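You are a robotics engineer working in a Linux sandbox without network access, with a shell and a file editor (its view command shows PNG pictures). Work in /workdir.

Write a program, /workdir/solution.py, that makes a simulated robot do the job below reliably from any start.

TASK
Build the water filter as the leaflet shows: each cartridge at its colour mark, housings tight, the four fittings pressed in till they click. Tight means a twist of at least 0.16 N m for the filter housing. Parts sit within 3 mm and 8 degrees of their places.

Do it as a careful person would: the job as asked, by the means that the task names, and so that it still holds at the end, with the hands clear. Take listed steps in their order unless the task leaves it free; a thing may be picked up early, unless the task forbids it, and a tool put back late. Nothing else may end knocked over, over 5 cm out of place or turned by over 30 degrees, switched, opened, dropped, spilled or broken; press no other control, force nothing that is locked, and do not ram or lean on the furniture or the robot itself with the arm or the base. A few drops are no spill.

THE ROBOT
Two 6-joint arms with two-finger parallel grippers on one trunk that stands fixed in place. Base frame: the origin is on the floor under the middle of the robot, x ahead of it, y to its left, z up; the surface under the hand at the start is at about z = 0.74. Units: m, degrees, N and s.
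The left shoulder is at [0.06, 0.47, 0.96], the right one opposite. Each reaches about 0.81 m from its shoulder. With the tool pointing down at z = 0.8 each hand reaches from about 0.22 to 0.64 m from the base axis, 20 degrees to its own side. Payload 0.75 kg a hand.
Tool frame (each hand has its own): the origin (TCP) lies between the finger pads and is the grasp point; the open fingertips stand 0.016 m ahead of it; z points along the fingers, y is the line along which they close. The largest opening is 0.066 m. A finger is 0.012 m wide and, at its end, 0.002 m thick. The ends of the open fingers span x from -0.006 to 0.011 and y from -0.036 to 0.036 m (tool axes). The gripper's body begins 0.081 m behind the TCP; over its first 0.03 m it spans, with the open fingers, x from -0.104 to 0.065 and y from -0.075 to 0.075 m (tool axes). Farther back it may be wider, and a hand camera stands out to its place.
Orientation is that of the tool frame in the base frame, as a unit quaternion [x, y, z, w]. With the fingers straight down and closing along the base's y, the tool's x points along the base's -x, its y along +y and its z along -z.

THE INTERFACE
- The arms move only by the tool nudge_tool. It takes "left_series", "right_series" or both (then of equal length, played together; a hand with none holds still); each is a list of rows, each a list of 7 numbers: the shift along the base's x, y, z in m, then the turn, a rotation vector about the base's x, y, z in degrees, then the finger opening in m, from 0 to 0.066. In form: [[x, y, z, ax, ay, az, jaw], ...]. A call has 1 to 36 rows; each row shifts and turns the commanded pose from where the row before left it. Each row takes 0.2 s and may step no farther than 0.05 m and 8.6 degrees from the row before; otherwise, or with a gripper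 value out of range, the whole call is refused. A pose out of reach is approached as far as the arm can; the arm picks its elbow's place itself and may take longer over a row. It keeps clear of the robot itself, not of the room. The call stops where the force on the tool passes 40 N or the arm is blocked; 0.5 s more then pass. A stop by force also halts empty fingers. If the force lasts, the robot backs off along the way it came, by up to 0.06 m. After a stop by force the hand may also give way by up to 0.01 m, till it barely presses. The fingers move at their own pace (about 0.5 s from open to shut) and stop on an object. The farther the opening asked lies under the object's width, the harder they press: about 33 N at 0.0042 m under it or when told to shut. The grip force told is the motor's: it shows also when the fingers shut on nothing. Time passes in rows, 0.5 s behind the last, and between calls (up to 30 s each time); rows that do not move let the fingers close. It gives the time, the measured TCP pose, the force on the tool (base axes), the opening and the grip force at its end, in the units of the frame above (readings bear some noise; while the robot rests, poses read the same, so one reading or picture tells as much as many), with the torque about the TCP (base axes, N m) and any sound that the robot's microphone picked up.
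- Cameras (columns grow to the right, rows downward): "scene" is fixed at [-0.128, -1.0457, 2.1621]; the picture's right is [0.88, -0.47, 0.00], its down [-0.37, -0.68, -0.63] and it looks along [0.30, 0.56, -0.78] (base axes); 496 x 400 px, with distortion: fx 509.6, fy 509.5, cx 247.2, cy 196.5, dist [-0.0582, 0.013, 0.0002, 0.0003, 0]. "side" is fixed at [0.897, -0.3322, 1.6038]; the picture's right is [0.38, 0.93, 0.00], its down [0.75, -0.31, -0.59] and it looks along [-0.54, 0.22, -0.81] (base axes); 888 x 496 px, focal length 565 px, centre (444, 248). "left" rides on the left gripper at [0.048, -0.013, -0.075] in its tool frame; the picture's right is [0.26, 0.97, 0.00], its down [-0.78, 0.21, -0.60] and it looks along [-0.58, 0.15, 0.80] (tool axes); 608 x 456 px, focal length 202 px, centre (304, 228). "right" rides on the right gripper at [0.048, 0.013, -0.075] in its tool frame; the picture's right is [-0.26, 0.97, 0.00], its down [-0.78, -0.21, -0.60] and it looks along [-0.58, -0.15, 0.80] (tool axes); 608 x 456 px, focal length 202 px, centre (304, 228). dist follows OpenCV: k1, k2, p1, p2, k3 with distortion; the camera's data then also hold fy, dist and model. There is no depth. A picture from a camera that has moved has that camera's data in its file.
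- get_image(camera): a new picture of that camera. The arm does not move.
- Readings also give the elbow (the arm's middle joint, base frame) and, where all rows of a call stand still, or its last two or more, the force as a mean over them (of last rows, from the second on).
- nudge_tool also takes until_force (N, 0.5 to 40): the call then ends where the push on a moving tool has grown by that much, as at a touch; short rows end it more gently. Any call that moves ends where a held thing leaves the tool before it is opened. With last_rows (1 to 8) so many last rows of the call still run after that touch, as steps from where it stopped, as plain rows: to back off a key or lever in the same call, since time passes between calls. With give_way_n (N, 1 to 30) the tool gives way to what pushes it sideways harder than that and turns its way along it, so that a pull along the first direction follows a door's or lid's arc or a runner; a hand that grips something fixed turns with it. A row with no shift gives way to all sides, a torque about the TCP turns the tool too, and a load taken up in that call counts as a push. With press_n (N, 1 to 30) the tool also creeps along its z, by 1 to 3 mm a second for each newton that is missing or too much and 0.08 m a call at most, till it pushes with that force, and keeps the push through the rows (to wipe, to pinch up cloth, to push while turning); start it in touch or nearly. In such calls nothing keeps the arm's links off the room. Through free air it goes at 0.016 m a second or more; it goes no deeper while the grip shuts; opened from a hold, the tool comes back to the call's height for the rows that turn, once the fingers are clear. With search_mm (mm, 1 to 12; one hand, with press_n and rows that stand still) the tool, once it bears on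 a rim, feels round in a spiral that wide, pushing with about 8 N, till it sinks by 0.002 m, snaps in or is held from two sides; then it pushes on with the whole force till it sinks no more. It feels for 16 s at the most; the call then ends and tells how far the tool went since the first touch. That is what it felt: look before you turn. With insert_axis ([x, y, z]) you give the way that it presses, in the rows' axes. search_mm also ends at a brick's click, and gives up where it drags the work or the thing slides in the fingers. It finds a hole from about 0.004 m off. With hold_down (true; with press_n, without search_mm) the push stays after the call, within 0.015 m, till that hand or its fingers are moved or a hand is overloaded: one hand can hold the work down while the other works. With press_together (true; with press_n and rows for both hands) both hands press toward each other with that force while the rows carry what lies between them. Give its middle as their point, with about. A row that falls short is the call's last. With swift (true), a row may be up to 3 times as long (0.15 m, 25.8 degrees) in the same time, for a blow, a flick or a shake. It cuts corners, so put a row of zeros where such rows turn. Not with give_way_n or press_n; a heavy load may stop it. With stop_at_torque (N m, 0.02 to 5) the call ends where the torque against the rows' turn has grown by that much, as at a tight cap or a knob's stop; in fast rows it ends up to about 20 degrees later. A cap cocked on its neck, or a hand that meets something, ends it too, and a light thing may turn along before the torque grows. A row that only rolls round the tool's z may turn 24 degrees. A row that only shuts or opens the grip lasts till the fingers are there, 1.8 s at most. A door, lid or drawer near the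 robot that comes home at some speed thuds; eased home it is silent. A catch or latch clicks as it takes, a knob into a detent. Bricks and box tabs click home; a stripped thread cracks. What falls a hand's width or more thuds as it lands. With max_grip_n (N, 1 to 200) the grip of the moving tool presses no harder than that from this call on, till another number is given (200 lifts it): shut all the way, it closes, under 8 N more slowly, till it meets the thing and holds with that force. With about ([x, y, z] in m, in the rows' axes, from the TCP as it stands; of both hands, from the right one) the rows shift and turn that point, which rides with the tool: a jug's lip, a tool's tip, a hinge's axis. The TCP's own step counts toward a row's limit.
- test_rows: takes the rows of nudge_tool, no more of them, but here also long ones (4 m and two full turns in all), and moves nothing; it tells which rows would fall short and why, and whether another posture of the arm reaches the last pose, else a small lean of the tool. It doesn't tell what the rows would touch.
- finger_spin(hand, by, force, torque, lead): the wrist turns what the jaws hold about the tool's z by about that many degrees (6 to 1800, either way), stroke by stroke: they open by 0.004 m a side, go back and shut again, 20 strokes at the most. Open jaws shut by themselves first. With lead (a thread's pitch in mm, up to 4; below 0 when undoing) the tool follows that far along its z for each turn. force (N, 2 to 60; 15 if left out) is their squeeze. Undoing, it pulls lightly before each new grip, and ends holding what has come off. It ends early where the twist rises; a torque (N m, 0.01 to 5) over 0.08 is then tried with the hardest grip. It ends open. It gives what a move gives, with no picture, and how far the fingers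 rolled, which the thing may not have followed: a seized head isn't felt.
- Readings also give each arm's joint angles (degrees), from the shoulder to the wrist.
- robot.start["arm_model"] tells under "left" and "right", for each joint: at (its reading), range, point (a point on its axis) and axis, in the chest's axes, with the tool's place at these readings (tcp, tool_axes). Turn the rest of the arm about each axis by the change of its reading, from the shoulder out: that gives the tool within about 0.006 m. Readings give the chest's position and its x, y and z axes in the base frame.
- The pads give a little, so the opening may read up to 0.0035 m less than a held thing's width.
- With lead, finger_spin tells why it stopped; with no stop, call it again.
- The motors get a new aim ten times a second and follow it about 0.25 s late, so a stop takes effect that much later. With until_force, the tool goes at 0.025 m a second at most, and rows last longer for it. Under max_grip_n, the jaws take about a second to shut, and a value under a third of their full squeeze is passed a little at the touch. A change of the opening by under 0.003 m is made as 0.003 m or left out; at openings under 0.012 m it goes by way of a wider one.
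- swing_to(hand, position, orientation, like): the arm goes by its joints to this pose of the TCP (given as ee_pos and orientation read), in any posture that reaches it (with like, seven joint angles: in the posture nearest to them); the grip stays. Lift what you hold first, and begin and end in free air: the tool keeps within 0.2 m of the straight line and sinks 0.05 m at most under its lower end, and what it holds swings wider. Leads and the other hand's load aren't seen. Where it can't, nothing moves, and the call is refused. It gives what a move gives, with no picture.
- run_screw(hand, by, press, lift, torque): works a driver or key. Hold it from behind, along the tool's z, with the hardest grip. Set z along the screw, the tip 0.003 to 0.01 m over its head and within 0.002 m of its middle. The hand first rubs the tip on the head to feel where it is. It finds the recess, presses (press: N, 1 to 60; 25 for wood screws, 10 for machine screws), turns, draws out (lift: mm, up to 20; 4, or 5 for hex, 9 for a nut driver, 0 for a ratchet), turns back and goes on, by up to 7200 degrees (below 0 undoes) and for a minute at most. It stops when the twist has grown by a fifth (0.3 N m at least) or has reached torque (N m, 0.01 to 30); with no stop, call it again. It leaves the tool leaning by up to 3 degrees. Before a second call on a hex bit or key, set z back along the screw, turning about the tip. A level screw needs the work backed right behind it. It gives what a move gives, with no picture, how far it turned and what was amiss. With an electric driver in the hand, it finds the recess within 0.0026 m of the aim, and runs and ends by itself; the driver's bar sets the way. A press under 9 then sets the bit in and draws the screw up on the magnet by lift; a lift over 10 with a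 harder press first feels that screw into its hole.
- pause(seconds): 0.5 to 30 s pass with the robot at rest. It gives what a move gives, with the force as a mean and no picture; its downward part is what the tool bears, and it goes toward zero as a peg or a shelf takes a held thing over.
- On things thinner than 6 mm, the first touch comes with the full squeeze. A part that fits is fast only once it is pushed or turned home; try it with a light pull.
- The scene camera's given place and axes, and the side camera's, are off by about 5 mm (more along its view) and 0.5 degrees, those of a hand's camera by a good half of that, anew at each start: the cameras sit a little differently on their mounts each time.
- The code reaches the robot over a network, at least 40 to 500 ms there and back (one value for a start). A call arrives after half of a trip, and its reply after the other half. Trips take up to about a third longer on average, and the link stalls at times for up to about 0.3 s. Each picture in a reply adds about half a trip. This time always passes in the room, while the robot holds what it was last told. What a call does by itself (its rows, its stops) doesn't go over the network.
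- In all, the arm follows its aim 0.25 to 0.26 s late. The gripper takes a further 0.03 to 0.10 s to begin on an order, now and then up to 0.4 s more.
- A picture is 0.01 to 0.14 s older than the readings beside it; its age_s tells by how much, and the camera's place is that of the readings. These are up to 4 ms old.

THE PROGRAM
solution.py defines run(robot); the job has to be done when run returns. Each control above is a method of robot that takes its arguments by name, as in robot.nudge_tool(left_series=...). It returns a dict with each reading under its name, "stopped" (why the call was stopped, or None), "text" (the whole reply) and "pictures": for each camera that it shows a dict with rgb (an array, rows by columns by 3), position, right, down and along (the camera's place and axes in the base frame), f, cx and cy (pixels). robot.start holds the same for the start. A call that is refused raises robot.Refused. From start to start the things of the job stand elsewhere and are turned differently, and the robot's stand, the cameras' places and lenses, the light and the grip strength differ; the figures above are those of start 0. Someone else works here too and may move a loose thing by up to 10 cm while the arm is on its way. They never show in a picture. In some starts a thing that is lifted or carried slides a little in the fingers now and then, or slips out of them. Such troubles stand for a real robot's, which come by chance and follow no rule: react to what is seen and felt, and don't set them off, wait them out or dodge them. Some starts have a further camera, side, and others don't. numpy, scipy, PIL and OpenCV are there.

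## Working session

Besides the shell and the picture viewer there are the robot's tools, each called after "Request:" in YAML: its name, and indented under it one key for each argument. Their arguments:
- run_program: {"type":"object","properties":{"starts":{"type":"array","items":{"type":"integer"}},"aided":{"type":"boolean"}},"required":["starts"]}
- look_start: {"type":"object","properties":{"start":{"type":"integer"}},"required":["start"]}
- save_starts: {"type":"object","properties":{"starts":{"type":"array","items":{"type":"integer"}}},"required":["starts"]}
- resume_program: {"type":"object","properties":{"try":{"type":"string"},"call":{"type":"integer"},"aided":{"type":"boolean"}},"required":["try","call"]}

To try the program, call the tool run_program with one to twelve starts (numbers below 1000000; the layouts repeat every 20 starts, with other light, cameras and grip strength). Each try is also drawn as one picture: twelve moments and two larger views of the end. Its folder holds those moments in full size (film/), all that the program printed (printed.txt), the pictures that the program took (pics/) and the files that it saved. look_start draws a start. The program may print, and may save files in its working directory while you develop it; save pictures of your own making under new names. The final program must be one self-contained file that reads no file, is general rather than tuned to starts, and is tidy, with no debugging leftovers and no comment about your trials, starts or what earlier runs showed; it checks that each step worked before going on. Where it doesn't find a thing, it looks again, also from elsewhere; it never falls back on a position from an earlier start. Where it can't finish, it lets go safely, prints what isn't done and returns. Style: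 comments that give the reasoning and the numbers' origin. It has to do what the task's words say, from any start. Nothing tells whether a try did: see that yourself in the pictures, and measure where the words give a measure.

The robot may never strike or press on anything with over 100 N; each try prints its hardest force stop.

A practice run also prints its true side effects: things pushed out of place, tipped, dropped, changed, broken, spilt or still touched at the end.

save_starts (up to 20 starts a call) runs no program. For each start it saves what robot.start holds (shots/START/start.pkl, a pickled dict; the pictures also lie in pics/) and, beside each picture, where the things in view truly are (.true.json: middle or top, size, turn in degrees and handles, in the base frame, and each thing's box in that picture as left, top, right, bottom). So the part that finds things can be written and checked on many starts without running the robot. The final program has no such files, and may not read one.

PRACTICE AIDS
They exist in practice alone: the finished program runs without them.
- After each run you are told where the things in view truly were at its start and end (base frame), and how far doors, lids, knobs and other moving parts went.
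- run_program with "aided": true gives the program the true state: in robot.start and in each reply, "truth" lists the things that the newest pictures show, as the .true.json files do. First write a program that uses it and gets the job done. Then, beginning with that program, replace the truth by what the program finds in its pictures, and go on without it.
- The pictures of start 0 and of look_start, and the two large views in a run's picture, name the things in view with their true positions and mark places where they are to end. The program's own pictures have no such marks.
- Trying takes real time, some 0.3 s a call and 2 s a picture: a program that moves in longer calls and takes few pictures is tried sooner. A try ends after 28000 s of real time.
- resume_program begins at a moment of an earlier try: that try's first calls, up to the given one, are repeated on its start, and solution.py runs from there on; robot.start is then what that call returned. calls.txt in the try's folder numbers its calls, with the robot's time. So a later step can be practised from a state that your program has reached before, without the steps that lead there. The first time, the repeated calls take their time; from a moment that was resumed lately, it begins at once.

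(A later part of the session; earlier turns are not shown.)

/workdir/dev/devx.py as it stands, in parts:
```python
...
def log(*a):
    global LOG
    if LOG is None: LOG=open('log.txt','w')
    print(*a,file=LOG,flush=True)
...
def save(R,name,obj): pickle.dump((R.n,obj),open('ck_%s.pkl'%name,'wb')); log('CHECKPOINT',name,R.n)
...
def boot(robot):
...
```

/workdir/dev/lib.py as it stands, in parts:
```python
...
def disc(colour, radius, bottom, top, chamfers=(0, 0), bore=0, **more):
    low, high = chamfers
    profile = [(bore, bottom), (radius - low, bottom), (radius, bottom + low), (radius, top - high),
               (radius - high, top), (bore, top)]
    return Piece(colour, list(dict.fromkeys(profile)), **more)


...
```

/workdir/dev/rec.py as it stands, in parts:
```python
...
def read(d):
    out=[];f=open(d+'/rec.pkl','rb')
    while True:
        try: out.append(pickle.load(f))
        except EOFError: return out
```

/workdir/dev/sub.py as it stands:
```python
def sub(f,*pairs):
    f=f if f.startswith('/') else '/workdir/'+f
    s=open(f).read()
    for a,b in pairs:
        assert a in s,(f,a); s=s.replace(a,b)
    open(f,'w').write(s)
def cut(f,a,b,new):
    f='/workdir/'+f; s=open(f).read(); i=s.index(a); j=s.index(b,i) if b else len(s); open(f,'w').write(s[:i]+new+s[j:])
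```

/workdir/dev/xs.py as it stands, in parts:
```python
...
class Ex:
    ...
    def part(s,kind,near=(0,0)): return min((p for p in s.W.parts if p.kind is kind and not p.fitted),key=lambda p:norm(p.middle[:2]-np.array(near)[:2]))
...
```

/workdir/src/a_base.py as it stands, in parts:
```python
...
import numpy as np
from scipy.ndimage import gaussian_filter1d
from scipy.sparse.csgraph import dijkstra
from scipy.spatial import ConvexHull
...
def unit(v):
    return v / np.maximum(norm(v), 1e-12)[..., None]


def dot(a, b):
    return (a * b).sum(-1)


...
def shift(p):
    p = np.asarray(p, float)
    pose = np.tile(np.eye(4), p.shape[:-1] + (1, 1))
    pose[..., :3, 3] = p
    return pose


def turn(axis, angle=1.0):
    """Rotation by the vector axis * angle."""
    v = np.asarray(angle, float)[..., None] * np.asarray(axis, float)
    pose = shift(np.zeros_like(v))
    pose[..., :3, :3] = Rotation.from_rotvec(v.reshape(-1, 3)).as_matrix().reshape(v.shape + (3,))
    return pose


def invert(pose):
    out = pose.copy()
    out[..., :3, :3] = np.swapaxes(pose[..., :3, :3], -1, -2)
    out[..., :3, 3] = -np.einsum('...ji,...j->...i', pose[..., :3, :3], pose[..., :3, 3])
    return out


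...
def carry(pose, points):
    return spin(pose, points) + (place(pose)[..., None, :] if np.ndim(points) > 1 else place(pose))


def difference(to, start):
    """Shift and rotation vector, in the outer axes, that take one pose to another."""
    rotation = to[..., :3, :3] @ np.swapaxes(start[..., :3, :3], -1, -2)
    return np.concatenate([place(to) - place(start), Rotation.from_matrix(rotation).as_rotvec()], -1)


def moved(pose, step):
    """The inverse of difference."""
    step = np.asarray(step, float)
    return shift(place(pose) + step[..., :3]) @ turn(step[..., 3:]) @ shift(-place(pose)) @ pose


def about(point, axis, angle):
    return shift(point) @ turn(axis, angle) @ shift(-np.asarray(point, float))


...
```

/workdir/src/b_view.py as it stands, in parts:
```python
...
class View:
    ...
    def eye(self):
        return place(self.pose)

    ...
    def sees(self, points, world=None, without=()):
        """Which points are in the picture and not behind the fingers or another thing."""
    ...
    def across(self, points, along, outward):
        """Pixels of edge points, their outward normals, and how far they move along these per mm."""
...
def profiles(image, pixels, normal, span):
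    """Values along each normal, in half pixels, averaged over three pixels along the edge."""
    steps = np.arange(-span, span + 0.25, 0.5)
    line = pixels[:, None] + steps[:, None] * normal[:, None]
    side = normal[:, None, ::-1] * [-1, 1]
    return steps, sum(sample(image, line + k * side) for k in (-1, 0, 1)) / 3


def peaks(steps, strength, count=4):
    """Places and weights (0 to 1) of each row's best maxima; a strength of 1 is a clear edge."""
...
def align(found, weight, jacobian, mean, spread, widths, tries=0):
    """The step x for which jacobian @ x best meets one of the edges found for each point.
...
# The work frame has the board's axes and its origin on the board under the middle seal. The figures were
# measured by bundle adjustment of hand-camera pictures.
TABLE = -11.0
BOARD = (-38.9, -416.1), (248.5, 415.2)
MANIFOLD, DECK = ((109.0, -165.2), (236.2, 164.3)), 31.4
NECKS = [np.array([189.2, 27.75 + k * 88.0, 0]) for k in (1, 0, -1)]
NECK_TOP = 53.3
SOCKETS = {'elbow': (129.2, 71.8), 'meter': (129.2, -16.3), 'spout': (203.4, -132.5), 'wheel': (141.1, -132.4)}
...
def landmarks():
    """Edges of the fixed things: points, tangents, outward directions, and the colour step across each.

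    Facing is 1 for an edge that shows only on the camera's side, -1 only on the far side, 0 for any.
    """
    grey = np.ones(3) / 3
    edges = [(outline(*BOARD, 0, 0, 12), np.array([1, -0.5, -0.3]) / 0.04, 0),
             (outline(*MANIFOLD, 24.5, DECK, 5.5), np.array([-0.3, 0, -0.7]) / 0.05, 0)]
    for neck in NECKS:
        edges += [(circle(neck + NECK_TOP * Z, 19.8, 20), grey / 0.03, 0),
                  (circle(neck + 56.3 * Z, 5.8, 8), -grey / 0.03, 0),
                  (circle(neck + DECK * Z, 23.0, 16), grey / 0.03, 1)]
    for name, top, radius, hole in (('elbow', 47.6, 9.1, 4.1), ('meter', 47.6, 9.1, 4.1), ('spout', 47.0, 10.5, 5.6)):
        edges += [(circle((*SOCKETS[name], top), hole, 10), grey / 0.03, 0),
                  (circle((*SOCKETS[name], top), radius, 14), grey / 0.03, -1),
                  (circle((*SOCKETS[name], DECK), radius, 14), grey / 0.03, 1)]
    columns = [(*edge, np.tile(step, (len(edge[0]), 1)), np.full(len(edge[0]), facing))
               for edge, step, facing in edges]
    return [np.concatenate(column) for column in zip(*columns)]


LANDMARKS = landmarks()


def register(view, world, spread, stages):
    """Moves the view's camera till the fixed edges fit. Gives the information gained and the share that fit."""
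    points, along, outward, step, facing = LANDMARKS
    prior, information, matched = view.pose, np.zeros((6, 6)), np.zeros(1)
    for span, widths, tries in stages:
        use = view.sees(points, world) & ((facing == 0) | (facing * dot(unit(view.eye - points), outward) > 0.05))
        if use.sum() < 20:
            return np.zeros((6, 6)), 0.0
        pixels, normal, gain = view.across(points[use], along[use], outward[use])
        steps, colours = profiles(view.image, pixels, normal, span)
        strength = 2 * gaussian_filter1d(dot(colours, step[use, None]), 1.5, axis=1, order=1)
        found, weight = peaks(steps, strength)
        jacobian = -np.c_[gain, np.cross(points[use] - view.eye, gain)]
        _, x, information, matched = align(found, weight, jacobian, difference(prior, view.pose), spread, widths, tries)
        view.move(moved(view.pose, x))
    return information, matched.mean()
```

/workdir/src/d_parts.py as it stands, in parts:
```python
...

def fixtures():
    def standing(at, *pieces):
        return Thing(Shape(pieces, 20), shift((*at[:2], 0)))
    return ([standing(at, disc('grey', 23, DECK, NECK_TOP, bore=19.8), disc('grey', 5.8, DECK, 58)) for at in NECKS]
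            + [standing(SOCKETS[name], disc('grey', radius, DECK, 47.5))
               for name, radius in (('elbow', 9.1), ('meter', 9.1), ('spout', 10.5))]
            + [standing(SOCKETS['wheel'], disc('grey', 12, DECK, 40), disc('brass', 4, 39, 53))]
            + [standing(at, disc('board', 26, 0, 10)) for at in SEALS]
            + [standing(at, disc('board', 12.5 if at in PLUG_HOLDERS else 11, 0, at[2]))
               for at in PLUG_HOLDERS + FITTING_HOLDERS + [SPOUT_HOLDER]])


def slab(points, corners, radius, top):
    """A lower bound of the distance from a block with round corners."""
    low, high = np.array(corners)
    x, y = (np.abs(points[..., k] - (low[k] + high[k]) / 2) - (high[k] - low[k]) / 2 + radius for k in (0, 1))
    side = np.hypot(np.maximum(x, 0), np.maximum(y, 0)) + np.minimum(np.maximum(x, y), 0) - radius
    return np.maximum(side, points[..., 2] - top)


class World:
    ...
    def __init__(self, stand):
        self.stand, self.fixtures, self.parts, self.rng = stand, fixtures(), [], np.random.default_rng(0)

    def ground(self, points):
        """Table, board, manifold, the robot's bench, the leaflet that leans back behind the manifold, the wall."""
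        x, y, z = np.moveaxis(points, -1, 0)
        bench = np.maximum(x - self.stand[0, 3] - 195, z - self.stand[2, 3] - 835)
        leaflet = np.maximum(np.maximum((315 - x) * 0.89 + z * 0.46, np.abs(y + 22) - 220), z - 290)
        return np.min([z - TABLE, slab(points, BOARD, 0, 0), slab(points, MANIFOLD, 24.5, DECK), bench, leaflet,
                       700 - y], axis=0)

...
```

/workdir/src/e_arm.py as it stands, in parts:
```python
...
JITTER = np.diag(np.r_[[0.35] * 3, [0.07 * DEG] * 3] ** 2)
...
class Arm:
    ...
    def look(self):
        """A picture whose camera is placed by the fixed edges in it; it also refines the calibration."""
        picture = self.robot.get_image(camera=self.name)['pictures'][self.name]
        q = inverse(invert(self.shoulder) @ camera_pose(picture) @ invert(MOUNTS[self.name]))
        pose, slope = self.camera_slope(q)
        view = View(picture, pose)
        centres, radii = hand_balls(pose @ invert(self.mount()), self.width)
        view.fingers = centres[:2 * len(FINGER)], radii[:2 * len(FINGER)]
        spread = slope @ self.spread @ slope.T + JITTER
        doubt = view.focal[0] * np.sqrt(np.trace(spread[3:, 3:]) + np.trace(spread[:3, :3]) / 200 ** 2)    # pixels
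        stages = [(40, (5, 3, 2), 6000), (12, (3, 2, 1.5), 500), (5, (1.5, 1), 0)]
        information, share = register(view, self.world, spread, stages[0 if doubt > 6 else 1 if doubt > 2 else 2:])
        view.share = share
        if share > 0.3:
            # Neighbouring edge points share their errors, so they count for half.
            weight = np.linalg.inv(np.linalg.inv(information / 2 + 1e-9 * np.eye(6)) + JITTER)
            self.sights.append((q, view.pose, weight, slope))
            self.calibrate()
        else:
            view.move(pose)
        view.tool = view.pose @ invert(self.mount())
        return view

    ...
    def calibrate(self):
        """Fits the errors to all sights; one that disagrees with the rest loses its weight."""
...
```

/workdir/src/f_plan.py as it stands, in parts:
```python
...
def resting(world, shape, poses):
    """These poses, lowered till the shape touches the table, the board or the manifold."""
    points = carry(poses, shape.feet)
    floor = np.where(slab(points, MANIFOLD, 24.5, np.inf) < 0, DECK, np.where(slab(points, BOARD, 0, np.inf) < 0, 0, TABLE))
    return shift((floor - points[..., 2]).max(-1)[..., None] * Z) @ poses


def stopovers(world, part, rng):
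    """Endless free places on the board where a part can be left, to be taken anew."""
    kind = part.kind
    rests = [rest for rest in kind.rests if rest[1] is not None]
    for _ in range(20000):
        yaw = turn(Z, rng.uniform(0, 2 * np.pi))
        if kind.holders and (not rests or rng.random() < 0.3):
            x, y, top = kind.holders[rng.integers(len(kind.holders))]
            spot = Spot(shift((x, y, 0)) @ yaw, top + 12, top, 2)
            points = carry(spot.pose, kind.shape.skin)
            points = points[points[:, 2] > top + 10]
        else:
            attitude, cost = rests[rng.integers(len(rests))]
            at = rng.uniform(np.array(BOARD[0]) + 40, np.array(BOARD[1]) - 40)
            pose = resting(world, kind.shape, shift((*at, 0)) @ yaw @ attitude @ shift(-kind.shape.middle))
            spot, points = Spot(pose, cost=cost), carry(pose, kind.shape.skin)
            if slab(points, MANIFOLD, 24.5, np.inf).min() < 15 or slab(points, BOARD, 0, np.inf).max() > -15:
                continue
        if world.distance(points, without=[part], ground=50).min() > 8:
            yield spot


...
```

View /workdir/start0/pics/000_side.png

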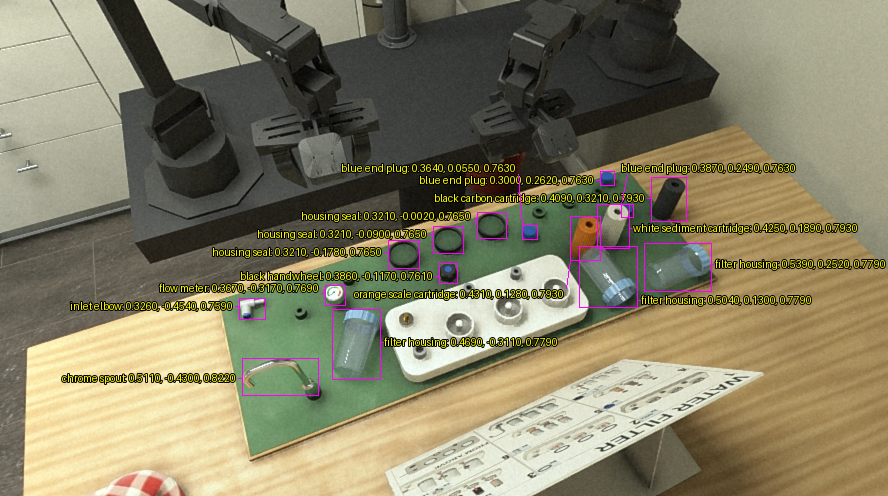

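```bash
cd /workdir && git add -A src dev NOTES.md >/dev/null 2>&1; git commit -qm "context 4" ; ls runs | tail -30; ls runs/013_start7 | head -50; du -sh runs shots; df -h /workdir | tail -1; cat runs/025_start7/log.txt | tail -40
```

```text
009_start0
009_start16
009_start2
010_start7
011_start7
012_start7
013_start0
013_start1
013_start2
013_start3
013_start4
013_start5
013_start6
013_start7
013_start8
013_start9
014_start7
015_start7
016_start7
017_start7
018_start7
019_start7
020_start0
020_start3
020_start7
021_start7
022_start7
023_start7
024_start7
025_start7
calls.txt
ck_cal.pkl
film
film.png
log.txt
pics
printed.txt
rec.pkl
solution.py
true.pkl
v_006_surveyl.pkl
v_008_surveyl.pkl
v_010_surveyl.pkl
v_012_surveyl.pkl
v_014_surveyl.pkl
v_016_surveyl.pkl
v_018_surveyl.pkl
v_020_surveyl.pkl
v_023_surveyr.pkl
v_025_surveyr.pkl
v_027_surveyr.pkl
v_029_surveyr.pkl
v_031_surveyr.pkl
v_033_surveyr.pkl
v_035_surveyr.pkl
v_037_surveyr.pkl
859M	runs
209M	shots
/dev/vda        252G  2.5G   79G   4% /
regrip #127 t306 l at [188.5 118.2 95.7] F[5 -3 -0] Tz-0.06 w52.2 g33 T[188 116 96] t0 y120 tip [190.4 115.4  46.5]
CHECKPOINT h0 127
 turned e0.1 #130 t318 l at [192.2 114.9 94.8] F[1 0 0] Tz0.11 w52.2 g33 T[188 116 95] t0 y29 tip [190.4 115.4  46.5]
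 turned e-0.3 #133 t329 l at [186.8 112.5 94] F[3 -3 0] Tz0.10 w52.2 g33 T[186 116 95] t0 y-61 tip [190.4 115.4  46.5]
 turned e-0.7 #136 t340 l at [182.5 115.4 93.1] F[-5 1 2] Tz0.06 w52.2 g33 T[185 116 94] t0 y-152 tip [190.4 115.4  46.5]
regrip #141 t356 l at [185.2 121.2 95.6] F[2 -2 -0] Tz-0.06 w52.2 g33 T[185 116 94] t0 y-151 tip [190.4 115.4  46.5]
CHECKPOINT h1 141
 turned e-0.1 #144 t367 l at [191.3 116.2 94.8] F[3 -2 -1] Tz0.18 w52.2 g33 T[185 116 93] t0 y119 tip [190.4 115.4  46.5]
 turned e-0.2 #147 t378 l at [184 110.6 94.3] F[4 -3 -0] Tz0.06 w52.2 g33 T[183 117 92] t0 y28 tip [190.4 115.4  46.5]
 turned e-0.7 #150 t389 l at [176.6 116.3 93.3] F[-4 0 2] Tz0.07 w52.2 g33 T[182 117 92] t0 y-63 tip [190.4 115.4  46.5]
regrip #161 t414 l at [183.5 125.7 94.3] F[-7 2 1] Tz-0.10 w51.7 g33 T[184 117 93] t1 y-12 tip [190.4 115.4  46.5]
CHECKPOINT h2 161
 turned e-0.2 #164 t425 l at [194.4 117.7 93.4] F[4 -2 -1] Tz0.11 w52.0 g33 T[184 117 91] t0 y-102 tip [190.4 115.4  46.5]
 turned e-0.2 #167 t436 l at [185.4 107.1 93] F[7 -4 -0] Tz0.04 w51.7 g33 T[184 118 91] t0 y168 tip [190.4 115.4  46.5]
 turned e-0.7 #170 t447 l at [173.4 116.5 92] F[-6 1 2] Tz0.05 w51.7 g32 T[183 118 90] t0 y76 tip [190.4 115.4  46.5]
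regrip #181 t473 l at [183.6 129 92.8] F[1 -1 0] Tz-0.02 w51.5 g33 T[185 118 91] t1 y114 tip [190.4 115.4  46.5]
CHECKPOINT h3 181
 turned e0.2 #184 t484 l at [199.8 119.2 92.1] F[7 -4 -1] Tz0.16 w51.7 g33 T[187 118 89] t0 y24 tip [190.4 115.4  46.5]
 turned e1.2 #187 t495 l at [185.8 87 93.6] F[9 -11 0] Tz1.02 w36.8 g32 T[175 122 91] t1 y-7 tip [190.4 115.4  46.5]
CHECKPOINT tight 187
 more q5 45.7 lag 2.44 #188 t496 l at [185 86.2 93.3] F[8 -12 0] Tz1.12 w36.8 g32 T[175 121 90] t1 y-7 tip [190.4 115.4  46.5]
 more q5 46.7 lag 2.38 #189 t498 l at [184 85.5 93.4] F[6 -10 -1] Tz1.14 w37.0 g32 T[175 121 90] t1 y-8 tip [190.4 115.4  46.5]
 more q5 48.3 lag 1.83 #190 t499 l at [183.1 85.3 93.2] F[5 -9 -2] Tz1.17 w37.0 g31 T[175 121 90] t1 y-9 tip [190.4 115.4  46.5]
 more q5 48.3 lag 2.77 #191 t500 l at [183 85.4 93.2] F[6 -10 -0] Tz1.28 w37.0 g32 T[174 121 90] t1 y-9 tip [190.4 115.4  46.5]
 more q5 49.7 lag 2.39 #192 t501 l at [182.2 84.9 93.1] F[5 -10 -0] Tz1.25 w37.0 g32 T[174 120 90] t1 y-10 tip [190.4 115.4  46.5]
 more q5 50.5 lag 2.59 #193 t503 l at [181.8 84.8 93] F[4 -10 -1] Tz1.25 w37.0 g32 T[174 121 90] t1 y-11 tip [190.4 115.4  46.5]
 more q5 51.9 lag 2.23 #194 t504 l at [181.7 86.1 92.8] F[0 -6 -3] Tz1.03 w37.0 g33 T[175 122 90] t1 y-12 tip [190.4 115.4  46.5]
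 more q5 52.3 lag 2.83 #195 t506 l at [181.8 86.2 92.8] F[3 -9 -1] Tz1.27 w37.0 g32 T[175 122 90] t1 y-12 tip [190.4 115.4  46.5]
 more q5 53.7 lag 2.39 #196 t507 l at [181.8 86.6 92.7] F[4 -9 -0] Tz1.20 w37.0 g32 T[176 123 90] t1 y-13 tip [190.4 115.4  46.5]
 more q5 55.0 lag 2.06 #197 t508 l at [182.7 89.2 93] F[-0 -4 -4] Tz0.95 w37.0 g32 T[178 125 90] t1 y-14 tip [190.4 115.4  46.5]bash: git: command not found
```

```bash
cd /workdir && mkdir -p bak && cp -r src bak/src_c4 && cat dev/sub.py && cat runs/013_start7/solution.py && python3 - <<'E'
import sys; sys.path.insert(0,'dev')
from sub import *
sub('src/a_base.py',("from scipy.ndimage import gaussian_filter1d\n","from scipy.linalg import block_diag\nfrom scipy.ndimage import gaussian_filter1d\n"))
cut('src/b_view.py','LANDMARKS = landmarks()',None,'') if False else None
s=open('src/b_view.py').read()
i=s.index('LANDMARKS = landmarks()')
s=s[:i]+'''LANDMARKS = landmarks()


def register(view, world, spread, stages):
    """Moves the view's camera, and the manifold, till the landmarks fit. Gives the information and the share that fit."""
    step, facing, loose = LANDMARKS[3:]
    prior, slip, spread = view.pose, world.slip, block_diag(spread, world.slip_spread)
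    for span, widths, tries in stages:
        points, along, outward = (np.where(loose[:, None], move(world.manifold, column), column)
                                  for move, column in zip((carry, spin, spin), LANDMARKS))
        use = view.sees(points, world) & ((facing == 0) | (facing * dot(unit(view.eye - points), outward) > 0.05))
        if use.sum() < 20:
            return np.zeros((9, 9)), 0.0
        pixels, normal, gain = view.across(points[use], along[use], outward[use])
        steps, colours = profiles(view.image, pixels, normal, span)
        found, weight = peaks(steps, 2 * gaussian_filter1d(dot(colours, step[use, None]), 1.5, axis=1, order=1))
        lever = np.cross(points[use] - carry(world.manifold, PIVOT), gain)
        jacobian = np.c_[-gain, -np.cross(points[use] - view.eye, gain), loose[use, None] * np.c_[gain[:, :2], lever[:, 2]]]
        mean = np.r_[difference(prior, view.pose), slip - world.slip]
        _, x, information, matched = align(found, weight, jacobian, mean, spread, widths, tries)
        view.move(moved(view.pose, x[:6]))
        world.slide(world.slip + x[6:])
    # Neighbouring edge points share their errors, so they count for half.
    return information / 2, matched.mean()
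'''
open('src/b_view.py','w').write(s)
sub('src/b_view.py',
("MANIFOLD, DECK = ((109.0, -165.2), (236.2, 164.3)), 31.4\n","MANIFOLD, DECK = ((109.0, -165.2), (236.2, 164.3)), 31.4\nPIVOT = np.array([172.6, 0, 0])                                        # the manifold's middle\n"),
("# measured by bundle adjustment of hand-camera pictures.\n","# measured by bundle adjustment of hand-camera pictures. The manifold stands loose: its figures are in its own\n# frame, which is the work frame till it slips.\n"),
("""    Facing is 1 for an edge that shows only on the camera's side, -1 only on the far side, 0 for any.
""","""    Facing is 1 for an edge that shows only on the camera's side, -1 only on the far side, 0 for any. The last
    column tells the manifold's edges from the board's.
"""),
("""np.full(len(edge[0]), facing))
               for edge, step, facing in edges]""","""np.full(len(edge[0]), facing), np.full(len(edge[0]), k > 0))
               for k, (edge, step, facing) in enumerate(edges)]"""))
sub('src/d_parts.py',
('''def fixtures():
    def standing''','''def fixtures():
    """What stands on the manifold, and what on the board."""
    def standing'''),
('''disc('brass', 4, 39, 53))]
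            + [standing(at, disc('board', 26''','''disc('brass', 4, 39, 53))],
            [standing(at, disc('board', 26'''),
('''        self.stand, self.fixtures, self.parts, self.rng = stand, fixtures(), [], np.random.default_rng(0)
''','''        self.stand, self.parts, self.rng = stand, [], np.random.default_rng(0)
        self.riders, on_board = fixtures()
        self.fixtures = self.riders + on_board
        self.manifold, self.slip, self.slip_spread = np.eye(4), np.zeros(3), np.zeros((3, 3))
        self.jolt(0.1)

    def slide(self, slip):
        """Gives the manifold, with all that is fitted to it, another shift (x, y) and turn."""
        pose = shift((*slip[:2], 0)) @ about(PIVOT, Z, slip[2])
        for thing in self.riders + [part for part in self.parts if part.fitted]:
            thing.pose = pose @ invert(self.manifold) @ thing.pose
        self.manifold, self.slip = pose, slip

    def jolt(self, by):
        """The manifold may have slipped by about so much."""
        self.slip_spread = self.slip_spread + np.diag([by, by, by / 120]) ** 2

    def block(self, points, top=DECK):
        return slab(carry(invert(self.manifold), points), MANIFOLD, 24.5, top)
'''),
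("slab(points, BOARD, 0, 0), slab(points, MANIFOLD, 24.5, DECK), bench, leaflet,\n                       700 - y], axis=0)","slab(points, BOARD, 0, 0), self.block(points), bench, leaflet, 700 - y], axis=0)"))
sub('src/f_plan.py',("slab(points, MANIFOLD, 24.5, np.inf) < 0, DECK","world.block(points, np.inf) < 0, DECK"),("slab(points, MANIFOLD, 24.5, np.inf).min() < 15","world.block(points, np.inf).min() < 15"))
cut('src/e_arm.py',"        doubt = view.focal[0]","        view.tool = view.pose",'''        world, slip = self.world, self.world.slip
        doubt = view.focal[0] * np.sqrt(np.trace(spread[3:, 3:])
                                        + (np.trace(spread[:3, :3]) + np.trace(world.slip_spread)) / 200 ** 2)    # pixels
        stages = [(40, (5, 3, 2), 6000), (12, (3, 2, 1.5), 500), (5, (1.5, 1), 0)]
        information, view.share = register(view, world, spread, stages[0 if doubt > 6 else 1 if doubt > 2 else 2:])
        if view.share > 0.3:
            firm = np.linalg.inv(world.slip_spread)
            own = np.linalg.inv(information + block_diag(1e-9 * np.eye(6), firm))[:6, :6]
            world.slip_spread = np.linalg.inv(information + block_diag(np.linalg.inv(spread), firm))[6:, 6:]
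            self.sights.append((q, view.pose, np.linalg.inv(own + JITTER), slope))
            self.calibrate()
        else:
            view.move(pose)
            world.slide(slip)
''')
E
python3 dev/build.py; grep -n "view.tool = view.pose" -B3 -A3 src/e_arm.py
```

```text
def sub(f,*pairs):
    f=f if f.startswith('/') else '/workdir/'+f
    s=open(f).read()
    for a,b in pairs:
        assert a in s,(f,a); s=s.replace(a,b)
    open(f,'w').write(s)
def cut(f,a,b,new):
    f='/workdir/'+f; s=open(f).read(); i=s.index(a); j=s.index(b,i) if b else len(s); open(f,'w').write(s[:i]+new+s[j:])
import sys; sys.path.insert(0,'/workdir/dev')
from devx import *
def run(robot):
    R,ts,W,A,V=boot(robot)
    save(R,'cal',(W,A,ts))
90-        else:
91-            view.move(pose)
92-            world.slide(slip)
93:        view.tool = view.pose @ invert(self.mount())
94-        return view
95-
96-    def sight_fingers(self, view):
```

```bash
cd /workdir && cat > solution.py <<'E'
import sys; sys.path.insert(0,'/workdir/dev')
from devx import *
def run(robot):
    R,ts,W,A,V=boot(robot)
    log('slip',W.slip*[1,1,57.3],np.sqrt(np.diag(W.slip_spread))*[1,1,57.3])
    save(R,'cal',(W,A,ts))
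E
```

```text
(no output)
```

Request:
run_program:
  starts: [10,11,12,13,14,15,16,17,18,19]
  aided: true

```text
start 10: the program ran to its end; ended at 85 s after 40 calls; force stops 0; side effects: none; picture: runs/026_start10/film.png
truly, at the start (base frame, m): housing seal middle [0.321, -0.002, 0.765], turned -90.0 degrees; white sediment cartridge middle [0.383, 0.202, 0.793], turned 91.0 degrees; blue end plug middle [0.357, 0.138, 0.763], turned -34.0 degrees; housing seal middle [0.321, -0.09, 0.765], turned -90.0 degrees; black carbon cartridge middle [0.362, 0.308, 0.793], turned 149.0 degrees; blue end plug middle [0.309, 0.189, 0.763], turned -157.0 degrees; housing seal middle [0.321, -0.178, 0.765], turned -90.0 degrees; orange scale cartridge middle [0.385, 0.043, 0.793], turned 178.0 degrees; blue end plug middle [0.297, 0.255, 0.763], turned -138.0 degrees; filter housing middle [0.555, 0.183, 0.778], turned 44.0 degrees; filter housing middle [0.547, 0.264, 0.778], turned 86.0 degrees; filter housing middle [0.51, -0.318, 0.779], turned -6.0 degrees; chrome spout middle [0.511, -0.43, 0.822], turned -90.0 degrees; black handwheel middle [0.343, -0.328, 0.761], turned 68.0 degrees; inlet elbow middle [0.447, -0.376, 0.759], turned 146.0 degrees; flow meter middle [0.326, -0.256, 0.769], turned 71.0 degrees
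truly, at the end (base frame, m): housing seal middle [0.321, -0.002, 0.765], turned -90.0 degrees; white sediment cartridge middle [0.383, 0.202, 0.793], turned 91.0 degrees; blue end plug middle [0.357, 0.138, 0.763], turned -34.0 degrees; housing seal middle [0.321, -0.09, 0.765], turned -90.0 degrees; black carbon cartridge middle [0.362, 0.308, 0.793], turned 149.0 degrees; blue end plug middle [0.309, 0.189, 0.763], turned -157.0 degrees; housing seal middle [0.321, -0.178, 0.765], turned -90.0 degrees; orange scale cartridge middle [0.385, 0.043, 0.793], turned 178.0 degrees; blue end plug middle [0.297, 0.255, 0.763], turned -138.0 degrees; filter housing middle [0.555, 0.183, 0.778], turned 44.0 degrees; filter housing middle [0.547, 0.264, 0.778], turned 86.0 degrees; filter housing middle [0.51, -0.318, 0.779], turned -6.0 degrees; chrome spout middle [0.511, -0.43, 0.822], turned -90.0 degrees; black handwheel middle [0.343, -0.328, 0.761], turned 68.0 degrees; inlet elbow middle [0.447, -0.376, 0.759], turned 146.0 degrees; flow meter middle [0.326, -0.256, 0.769], turned 71.0 degrees

start 11: the program ran to its end; ended at 86 s after 40 calls; force stops 0; side effects: none; picture: runs/026_start11/film.png
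truly, at the start (base frame, m): housing seal middle [0.421, 0.048, 0.765], turned -90.0 degrees; white sediment cartridge middle [0.547, 0.268, 0.793], turned 172.0 degrees; blue end plug middle [0.499, 0.075, 0.763], turned 106.0 degrees; housing seal middle [0.421, -0.04, 0.765], turned -90.0 degrees; black carbon cartridge middle [0.526, 0.368, 0.793], turned -79.0 degrees; blue end plug middle [0.504, 0.185, 0.763], turned 175.0 degrees; housing seal middle [0.421, -0.128, 0.765], turned -90.0 degrees; orange scale cartridge middle [0.443, 0.124, 0.793], turned -133.0 degrees; blue end plug middle [0.549, 0.185, 0.763], turned 90.0 degrees; filter housing middle [0.64, 0.205, 0.779], turned 31.0 degrees; filter housing middle [0.611, 0.285, 0.8], turned -90.0 degrees; filter housing middle [0.666, -0.31, 0.777], turned -144.0 degrees; chrome spout middle [0.611, -0.38, 0.822], turned -90.0 degrees; black handwheel middle [0.513, -0.305, 0.761], turned -105.0 degrees; inlet elbow middle [0.414, -0.363, 0.759], turned 90.0 degrees; flow meter middle [0.383, -0.191, 0.769], turned -129.0 degrees
truly, at the end (base frame, m): housing seal middle [0.421, 0.048, 0.765], turned -90.0 degrees; white sediment cartridge middle [0.547, 0.268, 0.793], turned 172.0 degrees; blue end plug middle [0.499, 0.075, 0.763], turned 106.0 degrees; housing seal middle [0.421, -0.04, 0.765], turned -90.0 degrees; black carbon cartridge middle [0.526, 0.368, 0.793], turned -79.0 degrees; blue end plug middle [0.504, 0.185, 0.763], turned 175.0 degrees; housing seal middle [0.421, -0.128, 0.765], turned -90.0 degrees; orange scale cartridge middle [0.443, 0.124, 0.793], turned -133.0 degrees; blue end plug middle [0.549, 0.185, 0.763], turned 90.0 degrees; filter housing middle [0.64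, 0.205, 0.779], turned 31.0 degrees; filter housing middle [0.611, 0.285, 0.8], turned -90.0 degrees; filter housing middle [0.666, -0.31, 0.777], turned -144.0 degrees; chrome spout middle [0.611, -0.38, 0.822], turned -90.0 degrees; black handwheel middle [0.513, -0.305, 0.761], turned -105.0 degrees; inlet elbow middle [0.414, -0.363, 0.759], turned 90.0 degrees; flow meter middle [0.383, -0.191, 0.769], turned -129.0 degrees

start 12: the program ran to its end; ended at 86 s after 40 calls; force stops 0; side effects: none; picture: runs/026_start12/film.png
truly, at the start (base frame, m): housing seal middle [0.321, 0.048, 0.765], turned -90.0 degrees; white sediment cartridge middle [0.411, 0.269, 0.793], turned 22.0 degrees; blue end plug middle [0.351, 0.131, 0.763], turned 59.0 degrees; housing seal middle [0.321, -0.04, 0.765], turned -90.0 degrees; black carbon cartridge middle [0.343, 0.357, 0.793], turned 11.0 degrees; blue end plug middle [0.593, 0.22, 0.753], turned 90.0 degrees; housing seal middle [0.321, -0.128, 0.765], turned -90.0 degrees; orange scale cartridge middle [0.408, 0.175, 0.793], turned -90.0 degrees; blue end plug middle [0.353, 0.288, 0.763], turned 80.0 degrees; filter housing middle [0.511, 0.185, 0.8], turned -90.0 degrees; filter housing middle [0.511, 0.285, 0.8], turned -90.0 degrees; filter housing middle [0.552, -0.275, 0.778], turned 101.0 degrees; chrome spout middle [0.511, -0.38, 0.822], turned -90.0 degrees; black handwheel middle [0.38, -0.248, 0.761], turned 165.0 degrees; inlet elbow middle [0.434, -0.274, 0.759], turned 141.0 degrees; flow meter middle [0.447, -0.333, 0.769], turned 165.0 degrees
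truly, at the end (base frame, m): housing seal middle [0.321, 0.048, 0.765], turned -90.0 degrees; white sediment cartridge middle [0.411, 0.269, 0.793], turned 22.0 degrees; blue end plug middle [0.351, 0.131, 0.763], turned 59.0 degrees; housing seal middle [0.321, -0.04, 0.765], turned -90.0 degrees; black carbon cartridge middle [0.343, 0.357, 0.793], turned 11.0 degrees; blue end plug middle [0.593, 0.22, 0.753], turned 90.0 degrees; housing seal middle [0.321, -0.128, 0.765], turned -90.0 degrees; orange scale cartridge middle [0.408, 0.175, 0.793], turned -90.0 degrees; blue end plug middle [0.353, 0.288, 0.763], turned 80.0 degrees; filter housing middle [0.511, 0.185, 0.8], turned -90.0 degrees; filter housing middle [0.511, 0.285, 0.8], turned -90.0 degrees; filter housing middle [0.552, -0.275, 0.778], turned 101.0 degrees; chrome spout middle [0.511, -0.38, 0.822], turned -90.0 degrees; black handwheel middle [0.38, -0.248, 0.761], turned 165.0 degrees; inlet elbow middle [0.434, -0.274, 0.759], turned 141.0 degrees; flow meter middle [0.447, -0.333, 0.769], turned 165.0 degrees

start 13: the program ran to its end; ended at 91 s after 40 calls; force stops 0; side effects: none; picture: runs/026_start13/film.png
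truly, at the start (base frame, m): housing seal middle [0.371, 0.198, 0.765], turned -90.0 degrees; white sediment cartridge middle [0.427, 0.408, 0.793], turned -99.0 degrees; blue end plug middle [0.432, 0.274, 0.763], turned 102.0 degrees; housing seal middle [0.371, 0.11, 0.765], turned -90.0 degrees; black carbon cartridge middle [0.348, 0.487, 0.793], turned 11.0 degrees; blue end plug middle [0.677, 0.399, 0.752], turned 171.0 degrees; housing seal middle [0.371, 0.022, 0.765], turned -90.0 degrees; orange scale cartridge middle [0.382, 0.328, 0.793], turned -100.0 degrees; blue end plug middle [0.363, 0.406, 0.763], turned 75.0 degrees; filter housing middle [0.553, 0.343, 0.779], turned -20.0 degrees; filter housing middle [0.561, 0.435, 0.8], turned -90.0 degrees; filter housing middle [0.561, -0.115, 0.8], turned -90.0 degrees; chrome spout middle [0.561, -0.23, 0.822], turned -90.0 degrees; black handwheel middle [0.35, -0.069, 0.761], turned 9.0 degrees; inlet elbow middle [0.503, -0.268, 0.759], turned -90.0 degrees; flow meter middle [0.476, -0.18, 0.769], turned 179.0 degrees
truly, at the end (base frame, m): housing seal middle [0.371, 0.198, 0.765], turned -90.0 degrees; white sediment cartridge middle [0.427, 0.408, 0.793], turned -99.0 degrees; blue end plug middle [0.432, 0.274, 0.763], turned 102.0 degrees; housing seal middle [0.371, 0.11, 0.765], turned -90.0 degrees; black carbon cartridge middle [0.348, 0.487, 0.793], turned 11.0 degrees; blue end plug middle [0.677, 0.399, 0.752], turned 171.0 degrees; housing seal middle [0.371, 0.022, 0.765], turned -90.0 degrees; orange scale cartridge middle [0.382, 0.328, 0.793], turned -100.0 degrees; blue end plug middle [0.363, 0.406, 0.763], turned 75.0 degrees; filter housing middle [0.553, 0.343,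 0.779], turned -20.0 degrees; filter housing middle [0.561, 0.435, 0.8], turned -90.0 degrees; filter housing middle [0.561, -0.115, 0.8], turned -90.0 degrees; chrome spout middle [0.561, -0.23, 0.822], turned -90.0 degrees; black handwheel middle [0.35, -0.069, 0.761], turned 9.0 degrees; inlet elbow middle [0.503, -0.268, 0.759], turned -90.0 degrees; flow meter middle [0.476, -0.18, 0.769], turned 179.0 degrees

start 14: the program ran to its end; ended at 85 s after 40 calls; force stops 0; side effects: none; picture: runs/026_start14/film.png
truly, at the start (base frame, m): housing seal middle [0.371, 0.098, 0.765], turned -90.0 degrees; white sediment cartridge middle [0.442, 0.298, 0.793], turned 163.0 degrees; blue end plug middle [0.411, 0.208, 0.763], turned -81.0 degrees; housing seal middle [0.371, 0.01, 0.765], turned -90.0 degrees; black carbon cartridge middle [0.493, 0.489, 0.758], turned 1.0 degrees; blue end plug middle [0.455, 0.353, 0.763], turned -175.0 degrees; housing seal middle [0.371, -0.078, 0.765], turned -90.0 degrees; orange scale cartridge middle [0.458, 0.225, 0.793], turned -90.0 degrees; blue end plug middle [0.542, 0.324, 0.763], turned -116.0 degrees; filter housing middle [0.523, 0.228, 0.779], turned 177.0 degrees; filter housing middle [0.644, 0.287, 0.774], turned 51.0 degrees; filter housing middle [0.574, -0.237, 0.779], turned -77.0 degrees; chrome spout middle [0.561, -0.33, 0.822], turned -90.0 degrees; black handwheel middle [0.432, -0.006, 0.761], turned -103.0 degrees; inlet elbow middle [0.495, -0.298, 0.759], turned 179.0 degrees; flow meter middle [0.346, -0.264, 0.769], turned 12.0 degrees
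truly, at the end (base frame, m): housing seal middle [0.371, 0.098, 0.765], turned -90.0 degrees; white sediment cartridge middle [0.442, 0.298, 0.793], turned 163.0 degrees; blue end plug middle [0.411, 0.208, 0.763], turned -81.0 degrees; housing seal middle [0.371, 0.01, 0.765], turned -90.0 degrees; black carbon cartridge middle [0.493, 0.489, 0.758], turned 1.0 degrees; blue end plug middle [0.455, 0.353, 0.763], turned -175.0 degrees; housing seal middle [0.371, -0.078, 0.765], turned -90.0 degrees; orange scale cartridge middle [0.458, 0.225, 0.793], turned -90.0 degrees; blue end plug middle [0.542, 0.324, 0.763], turned -116.0 degrees; filter housing middle [0.523, 0.228, 0.779], turned 177.0 degrees; filter housing middle [0.644, 0.287, 0.774], turned 51.0 degrees; filter housing middle [0.574, -0.237, 0.779], turned -77.0 degrees; chrome spout middle [0.561, -0.33, 0.822], turned -90.0 degrees; black handwheel middle [0.432, -0.006, 0.761], turned -103.0 degrees; inlet elbow middle [0.495, -0.298, 0.759], turned 179.0 degrees; flow meter middle [0.346, -0.264, 0.769], turned 12.0 degrees

start 15: the program ran to its end; ended at 88 s after 40 calls; force stops 0; side effects: none; picture: runs/026_start15/film.png
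truly, at the start (base frame, m): housing seal middle [0.371, 0.198, 0.765], turned -90.0 degrees; white sediment cartridge middle [0.428, 0.419, 0.793], turned -1.0 degrees; blue end plug middle [0.392, 0.33, 0.763], turned 9.0 degrees; housing seal middle [0.371, 0.11, 0.765], turned -90.0 degrees; black carbon cartridge middle [0.439, 0.51, 0.793], turned 51.0 degrees; blue end plug middle [0.308, 0.346, 0.753], turned -93.0 degrees; housing seal middle [0.371, 0.022, 0.765], turned -90.0 degrees; orange scale cartridge middle [0.458, 0.325, 0.793], turned -90.0 degrees; blue end plug middle [0.343, 0.414, 0.763], turned -164.0 degrees; filter housing middle [0.628, 0.354, 0.776], turned 35.0 degrees; filter housing middle [0.592, 0.453, 0.778], turned 20.0 degrees; filter housing middle [0.476, -0.133, 0.779], turned 71.0 degrees; chrome spout middle [0.561, -0.23, 0.822], turned -90.0 degrees; black handwheel middle [0.434, -0.214, 0.761], turned 162.0 degrees; inlet elbow middle [0.509, -0.251, 0.759], turned -177.0 degrees; flow meter middle [0.609, -0.218, 0.769], turned -42.0 degrees
truly, at the end (base frame, m): housing seal middle [0.371, 0.198, 0.765], turned -90.0 degrees; white sediment cartridge middle [0.428, 0.419, 0.793], turned -1.0 degrees; blue end plug middle [0.392, 0.33, 0.763], turned 9.0 degrees; housing seal middle [0.371, 0.11, 0.765], turned -90.0 degrees; black carbon cartridge middle [0.439, 0.51, 0.793], turned 51.0 degrees; blue end plug middle [0.308, 0.346, 0.753], turned -93.0 degrees; housing seal middle [0.371, 0.022, 0.765], turned -90.0 degrees; orange scale cartridge middle [0.458, 0.325, 0.793], turned -90.0 degrees; blue end plug middle [0.343, 0.414, 0.763], turned -164.0 degrees; filter housing middle [0.628, 0.354, 0.776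], turned 35.0 degrees; filter housing middle [0.592, 0.453, 0.778], turned 20.0 degrees; filter housing middle [0.476, -0.133, 0.779], turned 71.0 degrees; chrome spout middle [0.561, -0.23, 0.822], turned -90.0 degrees; black handwheel middle [0.434, -0.214, 0.761], turned 162.0 degrees; inlet elbow middle [0.509, -0.251, 0.759], turned -177.0 degrees; flow meter middle [0.609, -0.218, 0.769], turned -42.0 degrees

start 16: the program ran to its end; ended at 103 s after 40 calls; force stops 0; side effects: none; picture: runs/026_start16/film.png
truly, at the start (base frame, m): housing seal middle [0.371, 0.148, 0.765], turned -90.0 degrees; white sediment cartridge middle [0.476, 0.332, 0.793], turned -179.0 degrees; blue end plug middle [0.43, 0.188, 0.763], turned -31.0 degrees; housing seal middle [0.371, 0.06, 0.765], turned -90.0 degrees; black carbon cartridge middle [0.402, 0.467, 0.793], turned -108.0 degrees; blue end plug middle [0.636, 0.297, 0.751], turned -167.0 degrees; housing seal middle [0.371, -0.028, 0.765], turned -90.0 degrees; orange scale cartridge middle [0.39, 0.286, 0.793], turned 170.0 degrees; blue end plug middle [0.385, 0.368, 0.763], turned -146.0 degrees; filter housing middle [0.561, 0.285, 0.8], turned -90.0 degrees; filter housing middle [0.537, 0.392, 0.779], turned -37.0 degrees; filter housing middle [0.526, -0.224, 0.779], turned -13.0 degrees; chrome spout middle [0.561, -0.28, 0.822], turned -90.0 degrees; black handwheel middle [0.444, 0.048, 0.761], turned -33.0 degrees; inlet elbow middle [0.376, -0.228, 0.759], turned 11.0 degrees; flow meter middle [0.683, -0.211, 0.758], turned -171.0 degrees
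truly, at the end (base frame, m): housing seal middle [0.371, 0.148, 0.765], turned -90.0 degrees; white sediment cartridge middle [0.476, 0.332, 0.793], turned -179.0 degrees; blue end plug middle [0.43, 0.188, 0.763], turned -31.0 degrees; housing seal middle [0.371, 0.06, 0.765], turned -90.0 degrees; black carbon cartridge middle [0.402, 0.467, 0.793], turned -108.0 degrees; blue end plug middle [0.636, 0.297, 0.751], turned -167.0 degrees; housing seal middle [0.371, -0.028, 0.765], turned -90.0 degrees; orange scale cartridge middle [0.39, 0.286, 0.793], turned 170.0 degrees; blue end plug middle [0.385, 0.368, 0.763], turned -146.0 degrees; filter housing middle [0.561, 0.285, 0.8], turned -90.0 degrees; filter housing middle [0.537, 0.392, 0.779], turned -37.0 degrees; filter housing middle [0.526, -0.224, 0.779], turned -13.0 degrees; chrome spout middle [0.561, -0.28, 0.822], turned -90.0 degrees; black handwheel middle [0.444, 0.048, 0.761], turned -33.0 degrees; inlet elbow middle [0.376, -0.228, 0.759], turned 11.0 degrees; flow meter middle [0.683, -0.211, 0.758], turned -171.0 degrees

start 17: the program ran to its end; ended at 92 s after 40 calls; force stops 0; side effects: none; picture: runs/026_start17/film.png
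truly, at the start (base frame, m): housing seal middle [0.421, 0.198, 0.765], turned -90.0 degrees; white sediment cartridge middle [0.502, 0.384, 0.793], turned 145.0 degrees; blue end plug middle [0.359, 0.361, 0.753], turned -87.0 degrees; housing seal middle [0.421, 0.11, 0.765], turned -90.0 degrees; black carbon cartridge middle [0.453, 0.592, 0.758], turned 3.0 degrees; blue end plug middle [0.387, 0.258, 0.763], turned 102.0 degrees; housing seal middle [0.421, 0.022, 0.765], turned -90.0 degrees; orange scale cartridge middle [0.475, 0.283, 0.793], turned 140.0 degrees; blue end plug middle [0.508, 0.444, 0.763], turned 114.0 degrees; filter housing middle [0.611, 0.335, 0.8], turned -90.0 degrees; filter housing middle [0.588, 0.43, 0.779], turned -40.0 degrees; filter housing middle [0.529, -0.152, 0.779], turned 43.0 degrees; chrome spout middle [0.611, -0.23, 0.822], turned -90.0 degrees; black handwheel middle [0.501, -0.262, 0.761], turned -93.0 degrees; inlet elbow middle [0.676, -0.199, 0.755], turned 18.0 degrees; flow meter middle [0.679, -0.157, 0.758], turned 84.0 degrees
truly, at the end (base frame, m): housing seal middle [0.421, 0.198, 0.765], turned -90.0 degrees; white sediment cartridge middle [0.502, 0.384, 0.793], turned 145.0 degrees; blue end plug middle [0.359, 0.361, 0.753], turned -87.0 degrees; housing seal middle [0.421, 0.11, 0.765], turned -90.0 degrees; black carbon cartridge middle [0.453, 0.592, 0.758], turned 3.0 degrees; blue end plug middle [0.387, 0.258, 0.763], turned 102.0 degrees; housing seal middle [0.421, 0.022, 0.765], turned -90.0 degrees; orange scale cartridge middle [0.475, 0.283, 0.793], turned 140.0 degrees; blue end plug middle [0.508, 0.444, 0.763], turned 114.0 degrees; filter housing middle [0.611, 0.335,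 0.8], turned -90.0 degrees; filter housing middle [0.588, 0.43, 0.779], turned -40.0 degrees; filter housing middle [0.529, -0.152, 0.779], turned 43.0 degrees; chrome spout middle [0.611, -0.23, 0.822], turned -90.0 degrees; black handwheel middle [0.501, -0.262, 0.761], turned -93.0 degrees; inlet elbow middle [0.676, -0.199, 0.755], turned 18.0 degrees; flow meter middle [0.679, -0.157, 0.758], turned 84.0 degrees

start 18: the program ran to its end; ended at 94 s after 40 calls; force stops 0; side effects: none; picture: runs/026_start18/film.png
truly, at the start (base frame, m): housing seal middle [0.421, 0.048, 0.765], turned -90.0 degrees; white sediment cartridge middle [0.508, 0.249, 0.793], turned -90.0 degrees; blue end plug middle [0.444, 0.257, 0.763], turned -35.0 degrees; housing seal middle [0.421, -0.04, 0.765], turned -90.0 degrees; black carbon cartridge middle [0.433, 0.355, 0.793], turned 164.0 degrees; blue end plug middle [0.652, 0.295, 0.763], turned -29.0 degrees; housing seal middle [0.421, -0.128, 0.765], turned -90.0 degrees; orange scale cartridge middle [0.49, 0.164, 0.793], turned 169.0 degrees; blue end plug middle [0.391, 0.215, 0.763], turned -122.0 degrees; filter housing middle [0.645, 0.182, 0.778], turned 63.0 degrees; filter housing middle [0.593, 0.289, 0.779], turned 34.0 degrees; filter housing middle [0.607, -0.269, 0.779], turned 15.0 degrees; chrome spout middle [0.611, -0.38, 0.822], turned -90.0 degrees; black handwheel middle [0.507, -0.408, 0.761], turned 33.0 degrees; inlet elbow middle [0.492, 0.051, 0.759], turned 137.0 degrees; flow meter middle [0.667, -0.342, 0.769], turned -164.0 degrees
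truly, at the end (base frame, m): housing seal middle [0.421, 0.048, 0.765], turned -90.0 degrees; white sediment cartridge middle [0.508, 0.249, 0.793], turned -90.0 degrees; blue end plug middle [0.444, 0.257, 0.763], turned -35.0 degrees; housing seal middle [0.421, -0.04, 0.765], turned -90.0 degrees; black carbon cartridge middle [0.433, 0.355, 0.793], turned 164.0 degrees; blue end plug middle [0.652, 0.295, 0.763], turned -29.0 degrees; housing seal middle [0.421, -0.128, 0.765], turned -90.0 degrees; orange scale cartridge middle [0.49, 0.164, 0.793], turned 169.0 degrees; blue end plug middle [0.391, 0.215, 0.763], turned -122.0 degrees; filter housing middle [0.645, 0.182, 0.778], turned 63.0 degrees; filter housing middle [0.593, 0.289, 0.779], turned 34.0 degrees; filter housing middle [0.607, -0.269, 0.779], turned 15.0 degrees; chrome spout middle [0.611, -0.38, 0.822], turned -90.0 degrees; black handwheel middle [0.507, -0.408, 0.761], turned 33.0 degrees; inlet elbow middle [0.492, 0.051, 0.759], turned 137.0 degrees; flow meter middle [0.667, -0.342, 0.769], turned -164.0 degrees

start 19: the program ran to its end; ended at 95 s after 40 calls; force stops 0; side effects: none; picture: runs/026_start19/film.png
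truly, at the start (base frame, m): housing seal middle [0.421, 0.048, 0.765], turned -90.0 degrees; white sediment cartridge middle [0.5, 0.26, 0.793], turned -10.0 degrees; blue end plug middle [0.385, 0.173, 0.763], turned 0.0 degrees; housing seal middle [0.421, -0.04, 0.765], turned -90.0 degrees; black carbon cartridge middle [0.406, 0.369, 0.793], turned -15.0 degrees; blue end plug middle [0.442, 0.192, 0.763], turned 34.0 degrees; housing seal middle [0.421, -0.128, 0.765], turned -90.0 degrees; orange scale cartridge middle [0.531, 0.202, 0.793], turned -10.0 degrees; blue end plug middle [0.394, 0.266, 0.763], turned -111.0 degrees; filter housing middle [0.645, 0.217, 0.778], turned 67.0 degrees; filter housing middle [0.611, 0.285, 0.8], turned -90.0 degrees; filter housing middle [0.611, -0.265, 0.8], turned -90.0 degrees; chrome spout middle [0.611, -0.38, 0.822], turned -90.0 degrees; black handwheel middle [0.487, -0.132, 0.761], turned -6.0 degrees; inlet elbow middle [0.451, -0.368, 0.759], turned -172.0 degrees; flow meter middle [0.522, -0.315, 0.769], turned 113.0 degrees
truly, at the end (base frame, m): housing seal middle [0.421, 0.048, 0.765], turned -90.0 degrees; white sediment cartridge middle [0.5, 0.26, 0.793], turned -10.0 degrees; blue end plug middle [0.385, 0.173, 0.763], turned 0.0 degrees; housing seal middle [0.421, -0.04, 0.765], turned -90.0 degrees; black carbon cartridge middle [0.406, 0.369, 0.793], turned -15.0 degrees; blue end plug middle [0.442, 0.192, 0.763], turned 34.0 degrees; housing seal middle [0.421, -0.128, 0.765], turned -90.0 degrees; orange scale cartridge middle [0.531, 0.202, 0.793], turned -10.0 degrees; blue end plug middle [0.394, 0.266, 0.763], turned -111.0 degrees; filter housing middle [0.645, 0.217, 0.778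], turned 67.0 degrees; filter housing middle [0.611, 0.285, 0.8], turned -90.0 degrees; filter housing middle [0.611, -0.265, 0.8], turned -90.0 degrees; chrome spout middle [0.611, -0.38, 0.822], turned -90.0 degrees; black handwheel middle [0.487, -0.132, 0.761], turned -6.0 degrees; inlet elbow middle [0.451, -0.368, 0.759], turned -172.0 degrees; flow meter middle [0.522, -0.315, 0.769], turned 113.0 degrees
```

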